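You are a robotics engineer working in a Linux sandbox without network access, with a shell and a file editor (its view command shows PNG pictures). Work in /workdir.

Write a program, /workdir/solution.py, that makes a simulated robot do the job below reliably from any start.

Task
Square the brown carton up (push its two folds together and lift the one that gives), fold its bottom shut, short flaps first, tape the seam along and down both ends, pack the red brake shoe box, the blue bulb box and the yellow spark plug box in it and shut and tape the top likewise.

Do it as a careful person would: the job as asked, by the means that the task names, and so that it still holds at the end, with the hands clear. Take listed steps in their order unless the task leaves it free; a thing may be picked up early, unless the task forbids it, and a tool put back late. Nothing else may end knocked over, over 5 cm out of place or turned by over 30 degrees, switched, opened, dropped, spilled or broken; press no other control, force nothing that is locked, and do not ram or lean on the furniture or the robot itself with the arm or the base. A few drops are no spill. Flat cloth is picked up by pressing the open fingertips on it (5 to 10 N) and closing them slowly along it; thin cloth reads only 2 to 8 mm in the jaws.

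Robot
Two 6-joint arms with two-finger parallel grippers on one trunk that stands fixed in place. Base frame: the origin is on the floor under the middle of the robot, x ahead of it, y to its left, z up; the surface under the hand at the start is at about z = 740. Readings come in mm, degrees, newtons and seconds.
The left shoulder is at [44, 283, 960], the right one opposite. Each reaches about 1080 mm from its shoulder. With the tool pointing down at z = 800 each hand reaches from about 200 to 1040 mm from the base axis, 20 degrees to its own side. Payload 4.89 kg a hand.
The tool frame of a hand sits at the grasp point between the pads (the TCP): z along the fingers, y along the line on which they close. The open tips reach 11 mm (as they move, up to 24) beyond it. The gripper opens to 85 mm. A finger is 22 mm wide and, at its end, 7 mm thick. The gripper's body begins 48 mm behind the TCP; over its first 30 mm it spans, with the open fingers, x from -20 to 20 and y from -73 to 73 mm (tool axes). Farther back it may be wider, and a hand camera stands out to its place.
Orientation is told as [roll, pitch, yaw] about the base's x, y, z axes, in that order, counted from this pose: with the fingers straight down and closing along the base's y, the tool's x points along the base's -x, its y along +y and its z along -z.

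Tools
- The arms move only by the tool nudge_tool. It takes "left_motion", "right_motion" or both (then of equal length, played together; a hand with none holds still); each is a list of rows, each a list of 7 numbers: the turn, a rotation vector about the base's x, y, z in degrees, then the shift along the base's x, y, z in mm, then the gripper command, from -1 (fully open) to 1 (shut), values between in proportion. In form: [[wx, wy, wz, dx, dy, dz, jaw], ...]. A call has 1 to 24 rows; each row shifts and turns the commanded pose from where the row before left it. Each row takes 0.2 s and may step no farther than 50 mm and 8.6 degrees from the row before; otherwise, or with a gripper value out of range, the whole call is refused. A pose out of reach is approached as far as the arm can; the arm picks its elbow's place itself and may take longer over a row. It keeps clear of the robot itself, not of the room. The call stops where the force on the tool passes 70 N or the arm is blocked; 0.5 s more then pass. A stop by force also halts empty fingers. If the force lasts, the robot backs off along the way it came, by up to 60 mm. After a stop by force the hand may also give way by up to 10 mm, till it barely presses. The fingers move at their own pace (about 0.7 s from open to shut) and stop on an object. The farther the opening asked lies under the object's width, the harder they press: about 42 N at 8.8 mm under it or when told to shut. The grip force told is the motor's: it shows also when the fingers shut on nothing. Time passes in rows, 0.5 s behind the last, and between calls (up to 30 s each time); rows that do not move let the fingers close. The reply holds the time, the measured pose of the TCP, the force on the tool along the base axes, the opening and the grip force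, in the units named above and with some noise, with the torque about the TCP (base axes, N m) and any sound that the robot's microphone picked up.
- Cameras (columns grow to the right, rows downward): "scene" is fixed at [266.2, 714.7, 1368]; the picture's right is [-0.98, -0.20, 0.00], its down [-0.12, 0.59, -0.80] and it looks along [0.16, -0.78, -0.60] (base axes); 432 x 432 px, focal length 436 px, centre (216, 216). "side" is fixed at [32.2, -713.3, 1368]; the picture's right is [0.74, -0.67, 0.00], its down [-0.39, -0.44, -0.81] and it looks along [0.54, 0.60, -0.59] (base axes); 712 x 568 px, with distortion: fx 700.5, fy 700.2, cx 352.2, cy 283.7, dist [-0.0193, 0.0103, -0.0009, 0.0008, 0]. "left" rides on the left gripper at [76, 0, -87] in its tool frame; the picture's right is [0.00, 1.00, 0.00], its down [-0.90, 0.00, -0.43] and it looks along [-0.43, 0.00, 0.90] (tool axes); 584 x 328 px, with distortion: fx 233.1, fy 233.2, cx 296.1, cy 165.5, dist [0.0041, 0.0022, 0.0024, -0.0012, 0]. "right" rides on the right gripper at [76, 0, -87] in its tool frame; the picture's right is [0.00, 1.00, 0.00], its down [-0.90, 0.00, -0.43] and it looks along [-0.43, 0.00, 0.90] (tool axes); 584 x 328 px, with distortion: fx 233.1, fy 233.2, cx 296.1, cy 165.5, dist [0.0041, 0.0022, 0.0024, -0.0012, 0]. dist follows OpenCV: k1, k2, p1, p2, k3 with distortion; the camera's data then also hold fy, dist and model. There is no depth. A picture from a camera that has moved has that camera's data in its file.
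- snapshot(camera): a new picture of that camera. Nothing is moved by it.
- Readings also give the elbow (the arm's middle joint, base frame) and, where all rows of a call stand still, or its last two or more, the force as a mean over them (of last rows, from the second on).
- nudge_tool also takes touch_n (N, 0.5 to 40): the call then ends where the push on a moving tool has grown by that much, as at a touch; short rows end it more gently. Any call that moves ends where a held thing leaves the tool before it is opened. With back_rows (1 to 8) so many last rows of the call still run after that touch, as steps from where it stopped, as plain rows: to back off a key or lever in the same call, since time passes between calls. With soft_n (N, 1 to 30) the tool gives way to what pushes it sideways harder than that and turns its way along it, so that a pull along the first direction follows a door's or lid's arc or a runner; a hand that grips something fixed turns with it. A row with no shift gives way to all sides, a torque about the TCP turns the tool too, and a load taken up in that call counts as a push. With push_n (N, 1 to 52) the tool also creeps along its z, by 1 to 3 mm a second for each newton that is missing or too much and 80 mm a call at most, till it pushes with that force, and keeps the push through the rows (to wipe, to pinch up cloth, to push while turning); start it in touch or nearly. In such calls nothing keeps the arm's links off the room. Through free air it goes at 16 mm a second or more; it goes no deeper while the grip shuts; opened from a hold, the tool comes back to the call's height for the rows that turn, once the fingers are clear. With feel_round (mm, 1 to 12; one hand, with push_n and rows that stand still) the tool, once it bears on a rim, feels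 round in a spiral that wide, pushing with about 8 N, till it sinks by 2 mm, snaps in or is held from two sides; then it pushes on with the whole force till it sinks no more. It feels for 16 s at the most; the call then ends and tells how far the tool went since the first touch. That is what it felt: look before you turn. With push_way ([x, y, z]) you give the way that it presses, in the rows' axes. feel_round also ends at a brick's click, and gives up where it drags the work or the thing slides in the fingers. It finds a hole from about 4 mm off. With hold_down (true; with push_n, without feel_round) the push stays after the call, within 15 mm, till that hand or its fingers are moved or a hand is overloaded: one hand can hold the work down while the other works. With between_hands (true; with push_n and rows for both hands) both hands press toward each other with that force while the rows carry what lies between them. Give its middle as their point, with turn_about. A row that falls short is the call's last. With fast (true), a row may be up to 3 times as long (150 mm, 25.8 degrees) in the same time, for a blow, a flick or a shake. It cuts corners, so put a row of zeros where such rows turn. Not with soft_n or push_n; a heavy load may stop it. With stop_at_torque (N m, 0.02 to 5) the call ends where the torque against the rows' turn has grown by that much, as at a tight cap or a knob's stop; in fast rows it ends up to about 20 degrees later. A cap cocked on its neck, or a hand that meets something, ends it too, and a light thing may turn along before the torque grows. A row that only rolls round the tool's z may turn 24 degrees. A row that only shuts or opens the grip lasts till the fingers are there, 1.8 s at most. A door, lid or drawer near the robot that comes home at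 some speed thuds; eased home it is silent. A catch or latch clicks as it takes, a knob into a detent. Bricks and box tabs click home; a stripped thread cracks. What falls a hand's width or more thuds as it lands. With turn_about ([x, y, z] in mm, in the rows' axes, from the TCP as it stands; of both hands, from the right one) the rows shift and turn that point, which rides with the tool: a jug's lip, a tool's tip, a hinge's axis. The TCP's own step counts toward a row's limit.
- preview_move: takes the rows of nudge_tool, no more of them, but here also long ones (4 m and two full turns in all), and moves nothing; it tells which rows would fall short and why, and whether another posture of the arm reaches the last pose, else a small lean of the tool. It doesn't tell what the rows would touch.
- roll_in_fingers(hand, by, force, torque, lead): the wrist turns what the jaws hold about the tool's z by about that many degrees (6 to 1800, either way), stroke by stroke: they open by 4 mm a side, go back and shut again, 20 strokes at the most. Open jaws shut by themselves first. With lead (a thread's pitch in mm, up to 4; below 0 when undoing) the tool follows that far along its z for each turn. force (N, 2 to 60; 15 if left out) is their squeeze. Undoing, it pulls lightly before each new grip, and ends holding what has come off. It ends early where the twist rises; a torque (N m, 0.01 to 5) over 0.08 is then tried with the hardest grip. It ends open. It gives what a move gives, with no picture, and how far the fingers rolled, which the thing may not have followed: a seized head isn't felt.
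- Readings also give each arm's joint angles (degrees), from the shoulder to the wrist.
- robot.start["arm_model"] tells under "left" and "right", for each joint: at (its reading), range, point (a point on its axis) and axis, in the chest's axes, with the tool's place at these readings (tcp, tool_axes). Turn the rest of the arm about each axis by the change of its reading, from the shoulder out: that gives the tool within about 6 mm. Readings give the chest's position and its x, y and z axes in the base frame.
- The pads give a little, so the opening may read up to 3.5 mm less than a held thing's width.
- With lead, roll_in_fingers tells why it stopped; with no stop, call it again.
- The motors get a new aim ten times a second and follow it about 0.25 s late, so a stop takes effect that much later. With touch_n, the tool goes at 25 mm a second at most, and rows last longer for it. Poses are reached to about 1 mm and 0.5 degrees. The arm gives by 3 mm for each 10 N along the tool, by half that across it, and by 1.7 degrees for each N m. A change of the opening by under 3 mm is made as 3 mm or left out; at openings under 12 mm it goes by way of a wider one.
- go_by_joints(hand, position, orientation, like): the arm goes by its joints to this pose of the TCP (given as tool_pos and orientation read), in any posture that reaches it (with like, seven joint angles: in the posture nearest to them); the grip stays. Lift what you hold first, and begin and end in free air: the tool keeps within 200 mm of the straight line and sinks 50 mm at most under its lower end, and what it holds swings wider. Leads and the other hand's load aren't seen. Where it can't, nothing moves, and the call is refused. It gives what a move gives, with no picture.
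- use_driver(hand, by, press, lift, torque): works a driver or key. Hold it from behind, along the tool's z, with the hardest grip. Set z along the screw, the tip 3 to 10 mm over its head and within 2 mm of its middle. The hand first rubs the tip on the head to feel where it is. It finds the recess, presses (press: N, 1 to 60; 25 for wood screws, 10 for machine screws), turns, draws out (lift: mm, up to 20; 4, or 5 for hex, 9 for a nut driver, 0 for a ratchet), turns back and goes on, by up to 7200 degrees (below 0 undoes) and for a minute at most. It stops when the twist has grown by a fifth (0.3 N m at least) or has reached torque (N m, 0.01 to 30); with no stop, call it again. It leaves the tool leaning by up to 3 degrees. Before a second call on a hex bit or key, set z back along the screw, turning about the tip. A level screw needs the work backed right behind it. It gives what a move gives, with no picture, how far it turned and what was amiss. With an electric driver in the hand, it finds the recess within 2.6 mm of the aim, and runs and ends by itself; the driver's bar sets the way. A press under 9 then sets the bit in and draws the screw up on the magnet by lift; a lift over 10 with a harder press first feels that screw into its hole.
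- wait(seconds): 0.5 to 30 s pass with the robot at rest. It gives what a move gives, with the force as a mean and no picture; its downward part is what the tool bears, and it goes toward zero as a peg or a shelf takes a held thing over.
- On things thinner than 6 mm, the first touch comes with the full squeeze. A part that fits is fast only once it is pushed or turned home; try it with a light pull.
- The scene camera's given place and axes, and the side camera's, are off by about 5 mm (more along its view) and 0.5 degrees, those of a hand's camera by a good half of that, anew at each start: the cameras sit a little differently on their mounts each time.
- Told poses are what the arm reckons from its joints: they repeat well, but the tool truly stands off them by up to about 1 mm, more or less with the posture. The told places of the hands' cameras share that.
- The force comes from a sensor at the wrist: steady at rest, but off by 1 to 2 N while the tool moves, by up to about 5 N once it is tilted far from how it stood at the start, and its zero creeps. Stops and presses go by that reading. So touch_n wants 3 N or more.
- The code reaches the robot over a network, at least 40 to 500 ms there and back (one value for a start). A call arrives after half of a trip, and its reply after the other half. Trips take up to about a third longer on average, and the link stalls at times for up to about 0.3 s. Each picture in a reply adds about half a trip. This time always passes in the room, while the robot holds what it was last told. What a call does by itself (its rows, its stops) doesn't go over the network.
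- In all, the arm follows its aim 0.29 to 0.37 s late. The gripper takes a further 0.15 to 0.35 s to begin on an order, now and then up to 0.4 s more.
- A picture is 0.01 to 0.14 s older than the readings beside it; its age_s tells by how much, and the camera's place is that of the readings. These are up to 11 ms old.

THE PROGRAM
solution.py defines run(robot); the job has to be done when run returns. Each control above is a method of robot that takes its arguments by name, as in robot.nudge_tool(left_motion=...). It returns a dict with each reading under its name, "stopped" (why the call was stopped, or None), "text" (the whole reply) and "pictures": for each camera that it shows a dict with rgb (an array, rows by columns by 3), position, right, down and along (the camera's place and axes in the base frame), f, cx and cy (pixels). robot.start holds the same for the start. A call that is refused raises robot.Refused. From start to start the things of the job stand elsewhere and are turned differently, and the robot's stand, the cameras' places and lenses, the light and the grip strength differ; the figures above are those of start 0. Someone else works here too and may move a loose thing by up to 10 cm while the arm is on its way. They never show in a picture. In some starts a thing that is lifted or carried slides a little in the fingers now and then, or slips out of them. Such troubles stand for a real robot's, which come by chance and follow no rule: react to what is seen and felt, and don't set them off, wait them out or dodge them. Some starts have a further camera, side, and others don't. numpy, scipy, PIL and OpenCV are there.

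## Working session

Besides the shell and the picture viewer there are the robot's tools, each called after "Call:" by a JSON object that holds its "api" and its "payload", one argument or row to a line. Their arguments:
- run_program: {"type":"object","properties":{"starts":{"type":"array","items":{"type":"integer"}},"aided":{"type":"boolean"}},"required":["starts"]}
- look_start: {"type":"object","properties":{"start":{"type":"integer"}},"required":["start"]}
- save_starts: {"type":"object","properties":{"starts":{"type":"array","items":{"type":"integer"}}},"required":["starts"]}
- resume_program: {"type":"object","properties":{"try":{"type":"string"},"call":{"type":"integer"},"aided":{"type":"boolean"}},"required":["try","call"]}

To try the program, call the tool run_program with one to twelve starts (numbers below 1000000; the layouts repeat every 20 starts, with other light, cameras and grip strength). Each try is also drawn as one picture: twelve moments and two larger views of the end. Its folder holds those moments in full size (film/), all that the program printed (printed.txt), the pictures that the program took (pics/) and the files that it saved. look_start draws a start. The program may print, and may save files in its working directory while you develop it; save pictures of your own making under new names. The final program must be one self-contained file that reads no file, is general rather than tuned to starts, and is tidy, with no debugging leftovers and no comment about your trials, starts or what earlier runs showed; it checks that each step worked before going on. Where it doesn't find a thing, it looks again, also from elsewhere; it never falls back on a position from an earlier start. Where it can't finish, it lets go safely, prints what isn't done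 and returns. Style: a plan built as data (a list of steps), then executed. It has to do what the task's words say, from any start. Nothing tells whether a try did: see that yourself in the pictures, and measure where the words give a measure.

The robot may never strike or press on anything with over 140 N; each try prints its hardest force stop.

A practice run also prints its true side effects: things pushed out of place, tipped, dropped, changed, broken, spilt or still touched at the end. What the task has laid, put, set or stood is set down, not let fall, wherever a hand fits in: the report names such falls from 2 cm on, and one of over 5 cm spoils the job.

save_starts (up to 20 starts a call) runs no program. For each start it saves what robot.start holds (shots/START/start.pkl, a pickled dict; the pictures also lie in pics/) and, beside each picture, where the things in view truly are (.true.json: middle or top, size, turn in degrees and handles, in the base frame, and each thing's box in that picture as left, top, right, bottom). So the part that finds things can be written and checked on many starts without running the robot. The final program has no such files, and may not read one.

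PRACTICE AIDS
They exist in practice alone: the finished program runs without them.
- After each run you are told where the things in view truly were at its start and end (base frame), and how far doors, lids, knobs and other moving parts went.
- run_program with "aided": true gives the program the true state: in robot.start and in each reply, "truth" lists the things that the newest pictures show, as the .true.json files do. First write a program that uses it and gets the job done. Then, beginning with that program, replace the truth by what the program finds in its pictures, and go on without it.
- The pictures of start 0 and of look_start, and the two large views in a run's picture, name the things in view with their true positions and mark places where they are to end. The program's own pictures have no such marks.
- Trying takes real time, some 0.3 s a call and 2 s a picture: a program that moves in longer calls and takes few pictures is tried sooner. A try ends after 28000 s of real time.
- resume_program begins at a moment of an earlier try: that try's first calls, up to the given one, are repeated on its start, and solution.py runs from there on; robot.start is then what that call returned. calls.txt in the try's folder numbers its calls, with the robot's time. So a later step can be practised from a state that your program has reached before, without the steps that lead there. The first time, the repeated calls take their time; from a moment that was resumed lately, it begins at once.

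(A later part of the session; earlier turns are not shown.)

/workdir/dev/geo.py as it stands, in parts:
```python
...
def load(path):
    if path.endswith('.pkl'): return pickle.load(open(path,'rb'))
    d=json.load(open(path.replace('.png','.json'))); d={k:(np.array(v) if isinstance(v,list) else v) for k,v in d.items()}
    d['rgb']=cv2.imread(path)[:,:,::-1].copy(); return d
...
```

```bash
cd /workdir; cat dev/paths.py dev/aid.py dev/mk.sh; cat /tmp/b.py; cat dev/geo.py dev/mont.py dev/crop.py
```

```text
# ---------------------------------------------------------------- the carton and the gun

CARD = 3.5
LONG, SHORT, FLAP = 240.0, 170.0, 85.0
LONG_HINGE, SHORT_HINGE = 50.5, 47.0
OPEN_END, SHUT_END = LONG_HINGE + FLAP, LONG_HINGE + CARD
ROLLER, ROLLER_RADIUS = vec(239.2, -35.5, 0), 12.5
GUN_GRIP = aim((55, 0, 2), -Z, X)
GUN_SPHERES = np.array([(-42, 0, 0, 20), (-10, 0, 0, 20), (22, 0, 0, 20), (134, 25, 0, 60), (195, -15, 0, 34),
                        (228, -28, 16, 20), (228, -28, -16, 20)], float)


def fingertips(point, outward, lean, width, up=Z):
    """The hand leaning from `up` toward `outward`, camera outside, the inner edge of both tips at `point`."""
    T = aim(point, -up * cosd(lean) - outward * sind(lean), outward)
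    return T @ pose((11, 0, -tip_length(width)))


def squaring_hands(angle):
    """Hand poses at the low fold and at the rising fold, in the frame of the carton's lower long wall.

    On its way up the second hand turns so that one finger comes to bear on the top wall: from there on it
    holds the carton by itself."""
    lean = np.clip(angle - 65, 0, 30)
    squeeze = np.interp(angle, (8, 15, 25), (16, 8, 0))
    rise = 22 * sind(lean)
    low = vec(-121 + squeeze + rise * cosd(angle) - np.interp(angle, (20, 70), (0, 3)), 0, 1 + rise)
    tilt, twist = np.interp(angle, (40, 68), (0, 26)), np.interp(angle, (68, 88), (0, 60))
    depth = np.interp(angle, (0, 30, 70, 86, 92, 110, 135), (15, 22, 20, 20, 25, 25, 23.5))
    height = max(1, 2 * CARD + SHORT * sind(angle) - depth)
    at_corner = SHORT * cosd(angle) + CARD * sind(angle) - (depth - CARD) * sind(tilt) * sind(twist)
    on_wall = ((height - CARD) * cosd(angle) + CARD) / sind(angle) if angle > 60 else at_corner
    high = vec(120 + max(at_corner, on_wall) - squeeze, 22 - 18 * sind(tilt), height)
    turned = pose(high, rot(Z, -twist) @ rot(X, -tilt)) @ fingertips(vec(0, -25, 0), X, 0, 50)
    return fingertips(low, -X, lean, 60), turned


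def clamp_hands(C, tilt, gap_mm):
    """Hand poses on the two end walls of a carton whose middle is at C, tilted about its length."""
    along = C[:3, 0]
    up = rot(along, tilt) @ Z
    return [fingertips(C[:3, 3] + s * along * (LONG / 2 + CARD + gap_mm), s * along, 30, 70, up) for s in (-1, 1)]


def flap_hands(rim, long_flaps, angle, gap_mm=0.0):
    """Hand poses on two facing flaps folded in by `angle`; `rim` is the middle of the long flaps' hinges."""
    axis, half, height = (Y, SHORT / 2, 0) if long_flaps else (X, LONG / 2, SHORT_HINGE - LONG_HINGE)
    radius = 60.0
    lean = np.interp(angle, (0, 60), (12, 24)) if long_flaps else np.interp(angle, (90, 135), (18, 12))
    out = half - radius * sind(angle) + (CARD + gap_mm) * cosd(angle)
    up = height + radius * cosd(angle) + (CARD + gap_mm) * sind(angle)
    return [rim @ fingertips(s * out * axis + up * Z, s * axis, lean, 50) for s in (-1, 1)]


def gun_at(rim, along, up, lean):
    """The gun's pose with its roller's axis at (along, up) from the rim's middle, rolling toward the rim's +x."""
    head = -Z * cosd(lean) + X * sind(lean)
    return rim @ aim(vec(along, 0, up), Y, head) @ pose(-ROLLER)


def look_from(target, direction, distance, up):
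    """The tool pose that puts its camera `distance` from a target, looking along `direction`."""
    return aim(target - unit(direction) * distance, direction, up) @ inv(LENS)


# ---------------------------------------------------------------- practice helpers
import json
def r1(v,n=1): return np.round(v,n).tolist()
class Dev(Arms):
    def __init__(s,robot):
        super().__init__(robot); s.T={}; s.take(robot.start)
    def take(s,r):
        for t in r.get('truth',[]) or []: s.T[t['name'].replace('brown carton ','')]=t
        s.seen=[t['name'].replace('brown carton ','') for t in r.get('truth',[]) or []]
    def snap(s,c,name=None):
        r=s.robot.snapshot(camera=c); s.take(r); pic=r['pictures'][c]
        if name:
            cv2.imwrite(name+'.png',pic['rgb'][:,:,::-1])
            json.dump({**{k:(v.tolist() if isinstance(v,np.ndarray) else v) for k,v in pic.items() if k!='rgb'},'truth':r.get('truth'),'read':{k:v for k,v in s.read.items() if k.startswith(('left_','right_'))}},open(name+'.json','w'))
        return pic
    def state(s,tag,cam='side'):
        s.snap(cam,tag); c=s.T.get('brown carton',{})
        print(tag,'t=%.0f'%s.read['t'],c.get('centre'),c.get('yaw'),c.get('tilt'),'' if 'brown carton' in s.seen else 'old',{''.join(w[0] for w in n.split()):round(t['now']) for n,t in s.T.items() if 'now' in t and n in s.seen},'F',r1(s.force('left')),r1(s.force('right')))
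    def things(s):
        for n,k in (('spares board','board'),('red tape gun','gun'),('carton leaflet','leaflet'),('water tub','tub')):
            if n in s.T:
                t=s.T[n]; half=np.array(t['size'])/2
                if k=='board': half[2]=31
                s.blocks[k]=Block(flat_pose(*t['centre'][:2],t['yaw'],TABLE+half[2]),half)
    def both(s,pair,**k): s.move({'left':[p[0] for p in pair],'right':[p[1] for p in pair]},**k)
    def run(s,paths,*a,**k):
        ok=super().run(paths,*a,**k)
        e={h:r1(apart(s.aim[h],s.pose(h))) for h in paths}
        if max(max(d[0]/10,d[1]/5) for d in e.values())>1 or s.verbose or (not ok and 'touch_n' not in k):
            print('   OFF t=%.0f'%s.read['t'],e,{h:s.read[h+'_joint angles'] for h in paths},[l[:300] for l in s.read['text'].split('\n') if not l.startswith(('left_','right_','t:','chest','left joints','right joints'))])
        return ok
    verbose=False
def true_grip(b,G,h='right'):
    """G refined from the true centre and handle points (pivot about b and shift)."""
    t=b.T['red tape gun']; P=place(inv(b.pose(h)),[t['centre'],t['handles'][0]])
    def model(p): return pose(G[:3,3]+(p[1],0,p[2]),rot(Y,p[0])@G[:3,:3])
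    r=optimize.least_squares(lambda p:np.r_[(place(inv(model(p)),[(94,17,0),(0,0,0)])-P).ravel(),0.5*p[1:]],[0,0,0])
    print('grip',r1(r.x),r1(r.fun)); return model(r.x)
def heard(b): return [l for l in b.read['text'].split('\n') if 'heard' in l]
#!/bin/bash
# usage: mk.sh  < experiment body
cd /workdir; cat dev/core.py dev/motion.py dev/paths.py dev/aid.py > solution.py; cat >> solution.py; python3 -m py_compile solution.py
VIEW=pose((76,0,-87),rot(Y,-10))
def view(eye,target,up=-X): return aim(eye,np.subtract(target,eye),up)@inv(VIEW)
def run(robot):
    b=Dev(robot); b.blocks['shelf']=Block(pose((940,0,1470)),(200,1000,100))
    for k,(x,tx) in enumerate(((380,400),(420,760))):
        for h,y in (('right',-440),('left',130)):
            b.travel(h,view(vec(x,y,1270),(tx,y,740)))
        for h in HANDS: b.snap(h,'%s%d'%(h,k))
    g=b.T.get('red tape gun')
    if g:
        c=vec(*g['centre']); b.travel('right',view(c+vec(-40,0,330),c,-heading(g['yaw']))); b.snap('right','gun')
    c=vec(*b.T['spares board']['centre']); b.travel('left',view(c+vec(-40,0,380),c)); b.snap('left','board')
    import pickle; pickle.dump(b.T,open('T.pkl','wb'))
import numpy as np, cv2, pickle, json
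def load(path):
    if path.endswith('.pkl'): return pickle.load(open(path,'rb'))
    d=json.load(open(path.replace('.png','.json'))); d={k:(np.array(v) if isinstance(v,list) else v) for k,v in d.items()}
    d['rgb']=cv2.imread(path)[:,:,::-1].copy(); return d
def project(pic,P):
    P=np.asarray(P,float)-pic['position']
    z=P@pic['along']; x=P@pic['right']/z; y=P@pic['down']/z
    if 'dist' in pic:
        k1,k2,p1,p2,k3=pic['dist']; r2=x*x+y*y; g=1+r2*(k1+r2*(k2+r2*k3))
        x,y=x*g+2*p1*x*y+p2*(r2+2*x*x), y*g+p1*(r2+2*y*y)+2*p2*x*y
    return np.stack([pic['cx']+pic['f']*x, pic['cy']+pic.get('fy',pic['f'])*y],-1)
def ortho(pic,o,ex,ey,w,h,res,grid=10):
    """o: centre; ex: picture right; ey: picture up"""
    a=(np.arange(int(w/res))*res-w/2); b=(h/2-np.arange(int(h/res))*res)
    P=np.asarray(o,float)+a[None,:,None]*np.asarray(ex,float)+b[:,None,None]*np.asarray(ey,float)
    uv=project(pic,P).astype(np.float32)-0.5
    im=cv2.remap(pic['rgb'][:,:,::-1],uv[...,0],uv[...,1],cv2.INTER_CUBIC)
    if grid:
        ov=im.copy()
        for t in np.arange(-1000,1000,grid):
            c=int((t+w/2)/res); r=int((h/2-t)/res)
            cv2.line(ov,(c,0),(c,im.shape[0]),(255,255,0),1); cv2.line(ov,(0,r),(im.shape[1],r),(255,255,0),1)
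        im=cv2.addWeighted(ov,0.25,im,0.75,0)
        for t in np.arange(-1000,1000,grid*2):
            c=int((t+w/2)/res); r=int((h/2-t)/res)
            cv2.putText(im,str(t),(c+1,10),0,0.35,(255,255,255),1); cv2.putText(im,str(t),(0,r-1),0,0.35,(255,255,255),1)
    return im
def ray(pic,uv):
    K=np.array([[pic['f'],0,pic['cx']],[0,pic.get('fy',pic['f']),pic['cy']],[0,0,1.]])
    n=cv2.undistortPoints(np.array([[uv]],float),K,np.array(pic.get('dist',[0]*5),float))[0,0]
    d=np.array(pic['along'])+n[0]*np.array(pic['right'])+n[1]*np.array(pic['down']); return np.array(pic['position']),d/np.linalg.norm(d)
def tri(*obs):
    M=np.zeros((3,3));b=np.zeros(3)
    for pic,uv in obs:
        o,d=ray(pic,uv); Q=np.eye(3)-np.outer(d,d); M+=Q; b+=Q@o
    return np.linalg.solve(M,b)
def onz(pic,uv,z):
    o,d=ray(pic,uv); return o+d*(z-o[2])/d[2]
import sys,cv2,numpy as np
def mont(files,cols,out,w=None,labels=None):
    ims=[cv2.imread(f) for f in files]
    if w: ims=[cv2.resize(i,(w,int(i.shape[0]*w/i.shape[1])),interpolation=cv2.INTER_AREA if w<i.shape[1] else cv2.INTER_CUBIC) for i in ims]
    H=max(i.shape[0] for i in ims);W=max(i.shape[1] for i in ims)
    rows=(len(ims)+cols-1)//cols
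    M=np.zeros((rows*H,cols*W,3),np.uint8)
    for k,i in enumerate(ims):
        r,c=divmod(k,cols); M[r*H:r*H+i.shape[0],c*W:c*W+i.shape[1]]=i
        cv2.putText(M,(labels[k] if labels else files[k][-24:]),(c*W+3,r*H+14),0,0.45,(0,255,255),1)
    cv2.imwrite(out,M)
if __name__=='__main__':
    mont(sys.argv[4:],int(sys.argv[2]),sys.argv[1],int(sys.argv[3]) or None)
import sys,cv2,os,numpy as np
if os.path.exists('/tmp/m.png'): os.remove('/tmp/m.png')
d=sys.argv[1]; x0,y0,x1,y1=map(int,sys.argv[2:6]); k=float(sys.argv[6]); cols=int(sys.argv[7]); ims=[]
for n in sys.argv[8:]:
    i=cv2.imread(f'runs/{d}/{n}.png')
    if i is None: continue
    i=cv2.resize(i[y0:y1,x0:x1],None,fx=k,fy=k,interpolation=cv2.INTER_CUBIC); cv2.putText(i,n,(3,14),0,0.5,(0,255,255),1); ims.append(i)
H=max(i.shape[0] for i in ims); W=max(i.shape[1] for i in ims)
ims=[np.pad(i,((0,H-i.shape[0]),(0,W-i.shape[1]),(0,0))) for i in ims]
while len(ims)%cols: ims.append(0*ims[0])
cv2.imwrite('/tmp/m.png',np.vstack([np.hstack(ims[r:r+cols]) for r in range(0,len(ims),cols)]))
```

```bash
cd /workdir; cat dev/x1.py dev/x2.py dev/x3.py; ls runs/034_start0 runs/034_start0/pics; python3 dev/mont.py /tmp/m.png 3 584 runs/034_start0/{right0,left0,right1,left1,gun,board}.png runs/034_start1/{right0,left0,right1,left1,gun,board}.png
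```

```text
def run(robot):
    b=Dev(robot); b.snap('side'); b.things()
    c=b.T['brown carton']; F=flat_pose(*c['centre'][:2],c['yaw']); u=F[:3,0]
    b.jaw={'left':60.,'right':50.}
    l,r=[F@T for T in squaring_hands(3)]
    b.travel('left',shifted(l,-28*u+60*Z)); b.travel('right',shifted(r,28*u+60*Z))
    b.both([(shifted(l,-28*u),shifted(r,28*u))],step=25); b.both([(l,r)],step=4)
    E=flat_pose(440,-215,-75); u=E[:3,0]
    def at(a): return blend(F,E,np.interp(a,(15,60),(0,1)))
    b.both([[at(a)@T for T in squaring_hands(a)] for a in [*np.arange(6,61,2),*np.arange(62,95,1.5)]]); b.state('t94')
    b.shift('left',-60*b.aim['left'][:3,2]-25*u); b.shift('left',200*Z)
    b.move({'right':[at(a)@squaring_hands(a)[1] for a in np.arange(95,138,2)]}); b.wait(3); b.state('t137')
    b.move({'right':[at(a)@squaring_hands(a)[1] for a in np.arange(134,100,-4)]})
    b.shift('right',u*15+20*Z,step=5); b.shift('right',u*50+10*Z,step=10)
    b.state('squared')
    C=at(90)@pose((10,0,CARD+SHORT/2)); print('C',r1(C[:3,3]))
    b.blocks['carton']=Block(C,(137,137,90))
    b.jaw={h:70. for h in HANDS}
    for h,T in zip(HANDS,clamp_hands(C,30,35)): b.travel(h,T)
    del b.blocks['carton']
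    b.wait(); f0={h:b.force(h) for h in HANDS}
    for g in (6,0,-4,-8):
        b.both([clamp_hands(C,30,g)],step=5); print(g,[r1(b.force(h)-f0[h]) for h in HANDS])
    b.state('clamped')
    G=flat_pose(440,-200,-75,TABLE+OPEN_END); path=[]
    for t in np.linspace(0,1,16):
        a=90*t; M=blend(C,G,t); M[2,3]=TABLE+(SHORT/2+CARD)*cosd(a)+OPEN_END*sind(a)+15
        path.append(clamp_hands(M,30-a,-8))
    b.both(path[:8],step=20); b.state('mid'); b.both(path[8:],step=20); b.state('turned')
    b.both([clamp_hands(G,-60,-8)],step=4); b.state('down'); b.both([clamp_hands(G,-60,5)],step=4); b.both([clamp_hands(G,-60,35)])
    b.state('stood')
def run(robot):
    b=Dev(robot); b.snap('side'); b.things()
    rim=flat_pose(440,-199.5,-75,TABLE+OPEN_END+LONG_HINGE)
    b.blocks['carton']=Block(rim@pose((0,0,-50.5)),(124,89,136))
    b.jaw={h:50. for h in HANDS}
    b.both([[shifted(T,100*Z) for T in flap_hands(rim,False,60)]])
    rim=rim@pose(R=rot(Z,180))
    P=flap_hands(rim,True,0,20)
    for h,T in zip(HANDS,P): b.travel(h,T)
    b.both([flap_hands(rim,True,a) for a in np.arange(0,61,6)],step=10); b.state('l60')
    b.both([flap_hands(rim,True,a) for a in np.arange(66,91,4)],step=10); b.state('l90')
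    for dwell in (0.5,5,10,25):
        b.wait(dwell)
        b.both([flap_hands(rim,True,a) for a in np.arange(80,10,-10)],step=20); b.state('lfree%d'%dwell); 
        if dwell==25: b.wait(20); b.state('later'); break
        b.both([flap_hands(rim,True,a) for a in np.arange(18,91,6)],step=20)
def run(robot):
    b=Dev(robot); b.snap('side'); b.things(); h='right'; b.blocks.pop('gun',0)
    b.blocks['leaflet']=Block(flat_pose(880,-274,-84,873),(210,75,133))
    rim=flat_pose(440.5,-200,-75,926)
    b.blocks['carton']=Block(rim@pose((0,0,-66)),(124,89,120))
    G=pose((60,0,4),true_grip(b,aim((60,0,4),-Z*cosd(20)+X*sind(20),-X))[:3,:3])
    b.load[h]=GUN_SPHERES.copy(); b.load[h][:,:3]=place(inv(G),GUN_SPHERES[:,:3])
    def rep(t):
        f=(b.force(h))@rim[:3,:3]; print(t,r1(f),r1(b.force('left')@rim[:3,:3],0),r1((inv(rim)@b.pose(h)@inv(G)@pose(ROLLER))[:3,3]),heard(b))
    def go(a,u,p,t=''): b.move({h:gun_at(rim,a,u,p)@G},step=6,turn=4); rep('%s %.0f %.0f %.0f'%(t,a,u,p))
    b.move({h:gun_at(rim,-175,100,5)@G}); b.move({h:gun_at(rim,-160,-55,5)@G},step=20)
    hold=rim@fingertips(vec(-10,-42,3.5),-Y,30,70); b.jaw['left']=70.
    b.travel('left',shifted(hold,70*Z)); b.move({'left':shifted(hold,3*Z)},step=8); rep('hold0'); b.move({'left':shifted(hold,-7*Z)},step=3); rep('hold')
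    for a in (-140,-134,-131,-128): go(a,-55,5)
    b.state('wall')
    for d in (-40,-25,-8): go(-128,d,5)
    go(-145,0,5); go(-145,40,5); b.snap('scene','sc'); b.state('up')
runs/034_start0:
T.pkl
board.json
board.png
calls.txt
film
film.png
gun.json
gun.png
left0.json
left0.png
left1.json
left1.png
pics
printed.txt
right0.json
right0.png
right1.json
right1.png
solution.py

runs/034_start0/pics:
000_left.json
000_left.png
000_right.json
000_right.png
000_scene.json
000_scene.png
000_side.json
000_side.png
003_left.json
003_left.png
004_right.json
004_right.png
008_left.json
008_left.png
009_right.json
009_right.png
012_right.json
012_right.png
014_left.json
014_left.png
```

View /tmp/m.png

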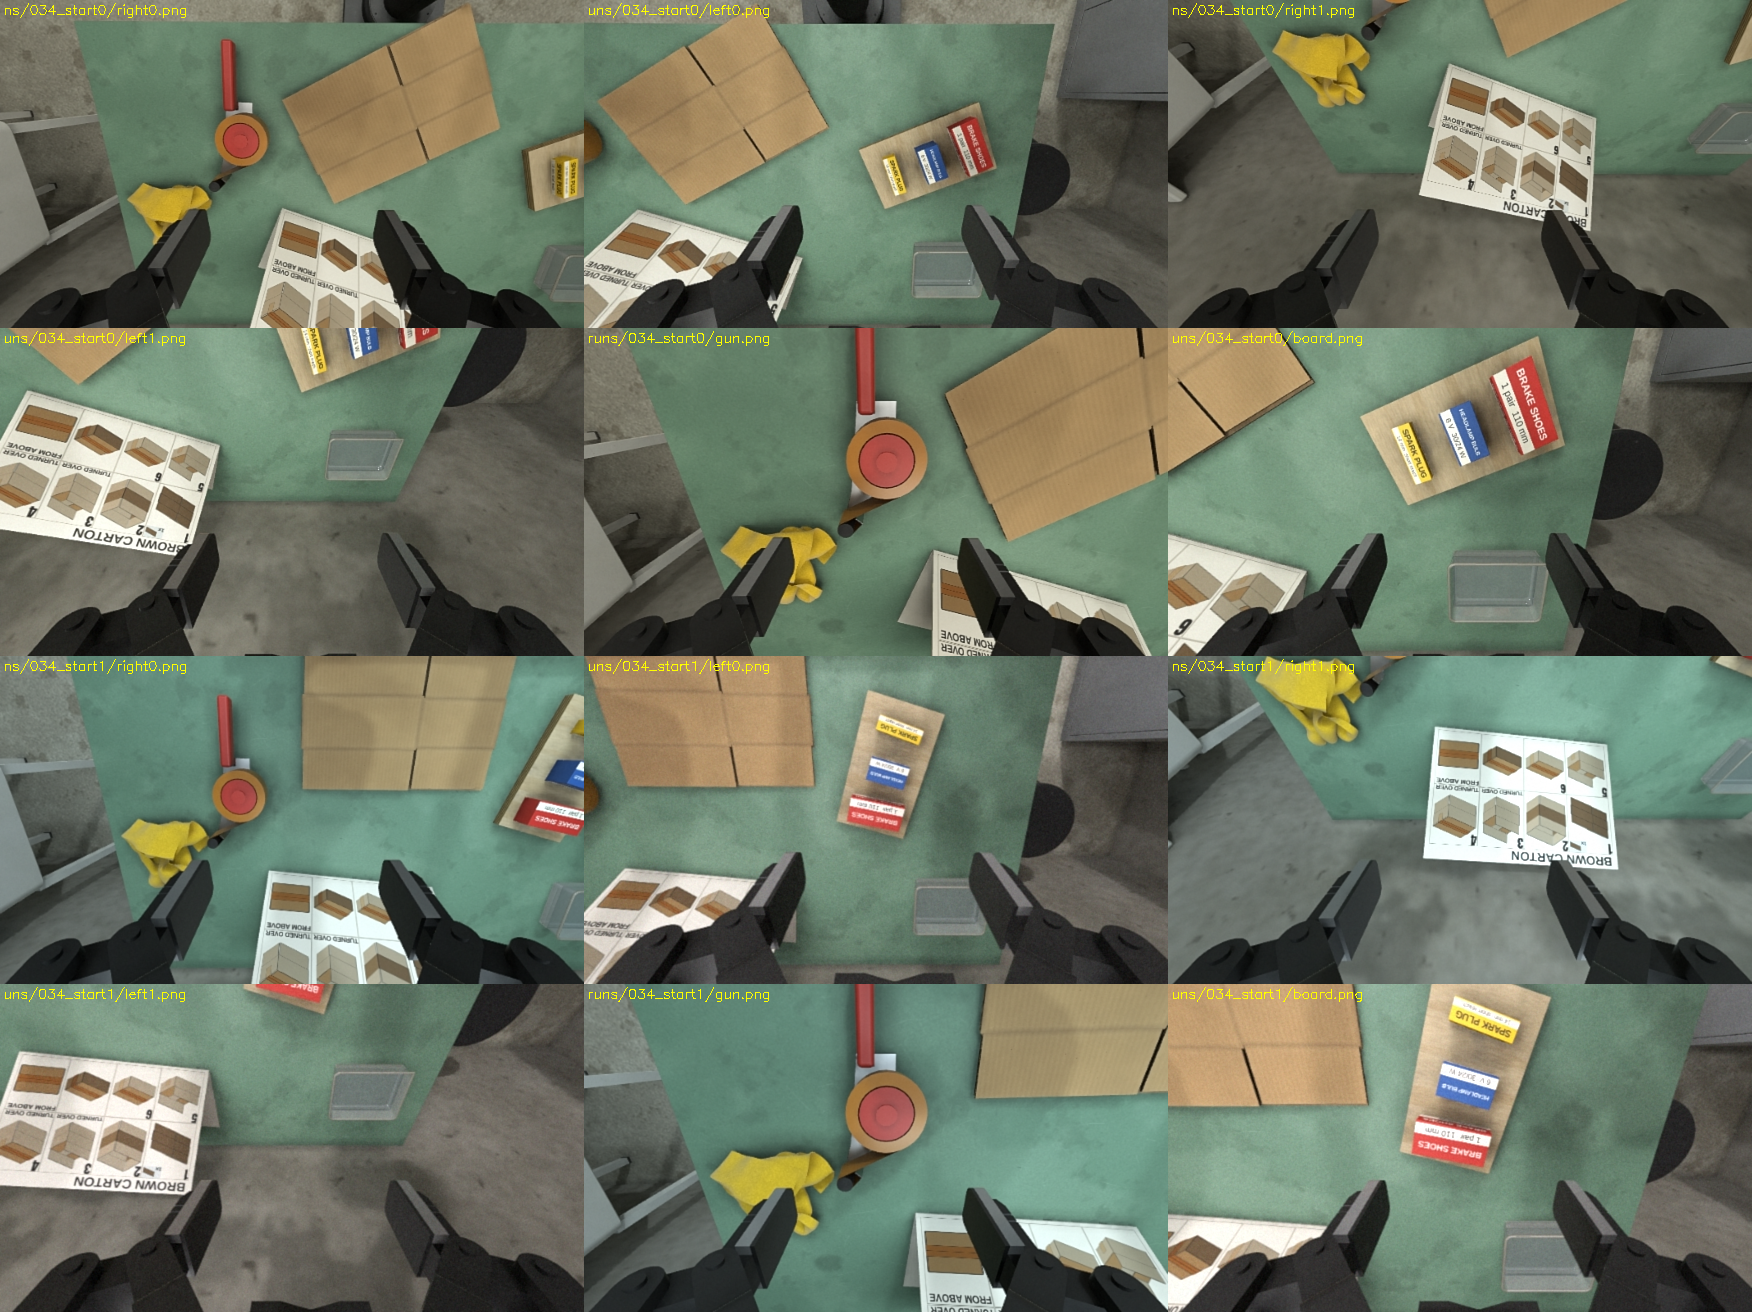

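```bash
cd /workdir; python3 dev/mont.py /tmp/m.png 4 470 runs/034_start{2,3,4,5,6,7,8,9}/{right0,left0}.png; python3 - <<'E'
import pickle
for s in range(10):
    T=pickle.load(open(f'runs/034_start{s}/T.pkl','rb'))
    print(s,{n[:12]:([round(x) for x in t['centre'][:2]],round(t.get('yaw',0))) for n,t in T.items() if n in('brown carton','red tape gun','spares board','carton leaflet','water tub') or 'duster' in n})
print(list(T))
E
```

```text
0 {'brown carton': ([386, -152], -63), 'spares board': ([524, 240], 22), 'water tub': ([816, 300], -90), 'carton leafl': ([819, -310], -111), 'red tape gun': ([439, -561], -3), 'yellow duste': ([659, -743], 0)}
1 {'brown carton': ([333, -137], -90), 'carton leafl': ([793, -309], -96), 'spares board': ([434, 141], -106), 'red tape gun': ([441, -565], -2), 'water tub': ([766, 300], -90), 'yellow duste': ([609, -743], 0)}
2 {'brown carton': ([583, -195], -66), 'spares board': ([662, 141], 118), 'red tape gun': ([667, -613], 0), 'yellow duste': ([859, -793], 0)}
3 {'brown carton': ([381, -115], -90), 'water tub': ([766, 300], -90), 'spares board': ([468, 139], 92), 'carton leafl': ([836, -200], -90), 'red tape gun': ([411, -540], 0), 'yellow duste': ([609, -743], 0)}
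4 {'spares board': ([407, 115], -49), 'carton leafl': ([772, -300], -108), 'water tub': ([766, 200], -90), 'red tape gun': ([430, -648], -7), 'brown carton': ([337, -189], -76), 'yellow duste': ([609, -843], 0)}
5 {'brown carton': ([431, -165], -90), 'carton leafl': ([886, -250], -90), 'spares board': ([474, 133], 122), 'red tape gun': ([461, -589], 0), 'yellow duste': ([659, -793], 0)}
6 {'brown carton': ([376, -216], -28), 'spares board': ([366, 158], -23), 'water tub': ([766, 250], -90), 'carton leafl': ([811, -206], -83), 'red tape gun': ([432, -598], -9), 'yellow duste': ([609, -793], 0)}
7 {'water tub': ([816, 350], -90), 'carton leafl': ([837, -19], -84), 'spares board': ([437, 250], -83), 'red tape gun': ([528, -494], 6), 'yellow duste': ([659, -693], 0), 'brown carton': ([418, -36], -99)}
8 {'water tub': ([816, 250], -90), 'carton leafl': ([844, -120], -96), 'spares board': ([489, 150], 138), 'brown carton': ([419, -169], -88), 'red tape gun': ([487, -609], -6), 'yellow duste': ([659, -793], 0)}
9 {'brown carton': ([433, -202], -36), 'carton leafl': ([826, -333], -102), 'red tape gun': ([469, -650], -4), 'spares board': ([390, 87], 81), 'water tub': ([766, 200], -90), 'yellow duste': ([609, -843], 0)}
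['brown carton', 'red brake shoe box', 'inside', 'blue bulb box', 'yellow spark plug box', 'right bottom flap', 'back bottom flap', 'carton leaflet', 'back wall', 'right top flap', 'red tape gun', 'back top flap', 'spares board', 'water tub', 'front bottom flap', 'left top flap', 'yellow duster', 'front top flap', 'left wall']
```

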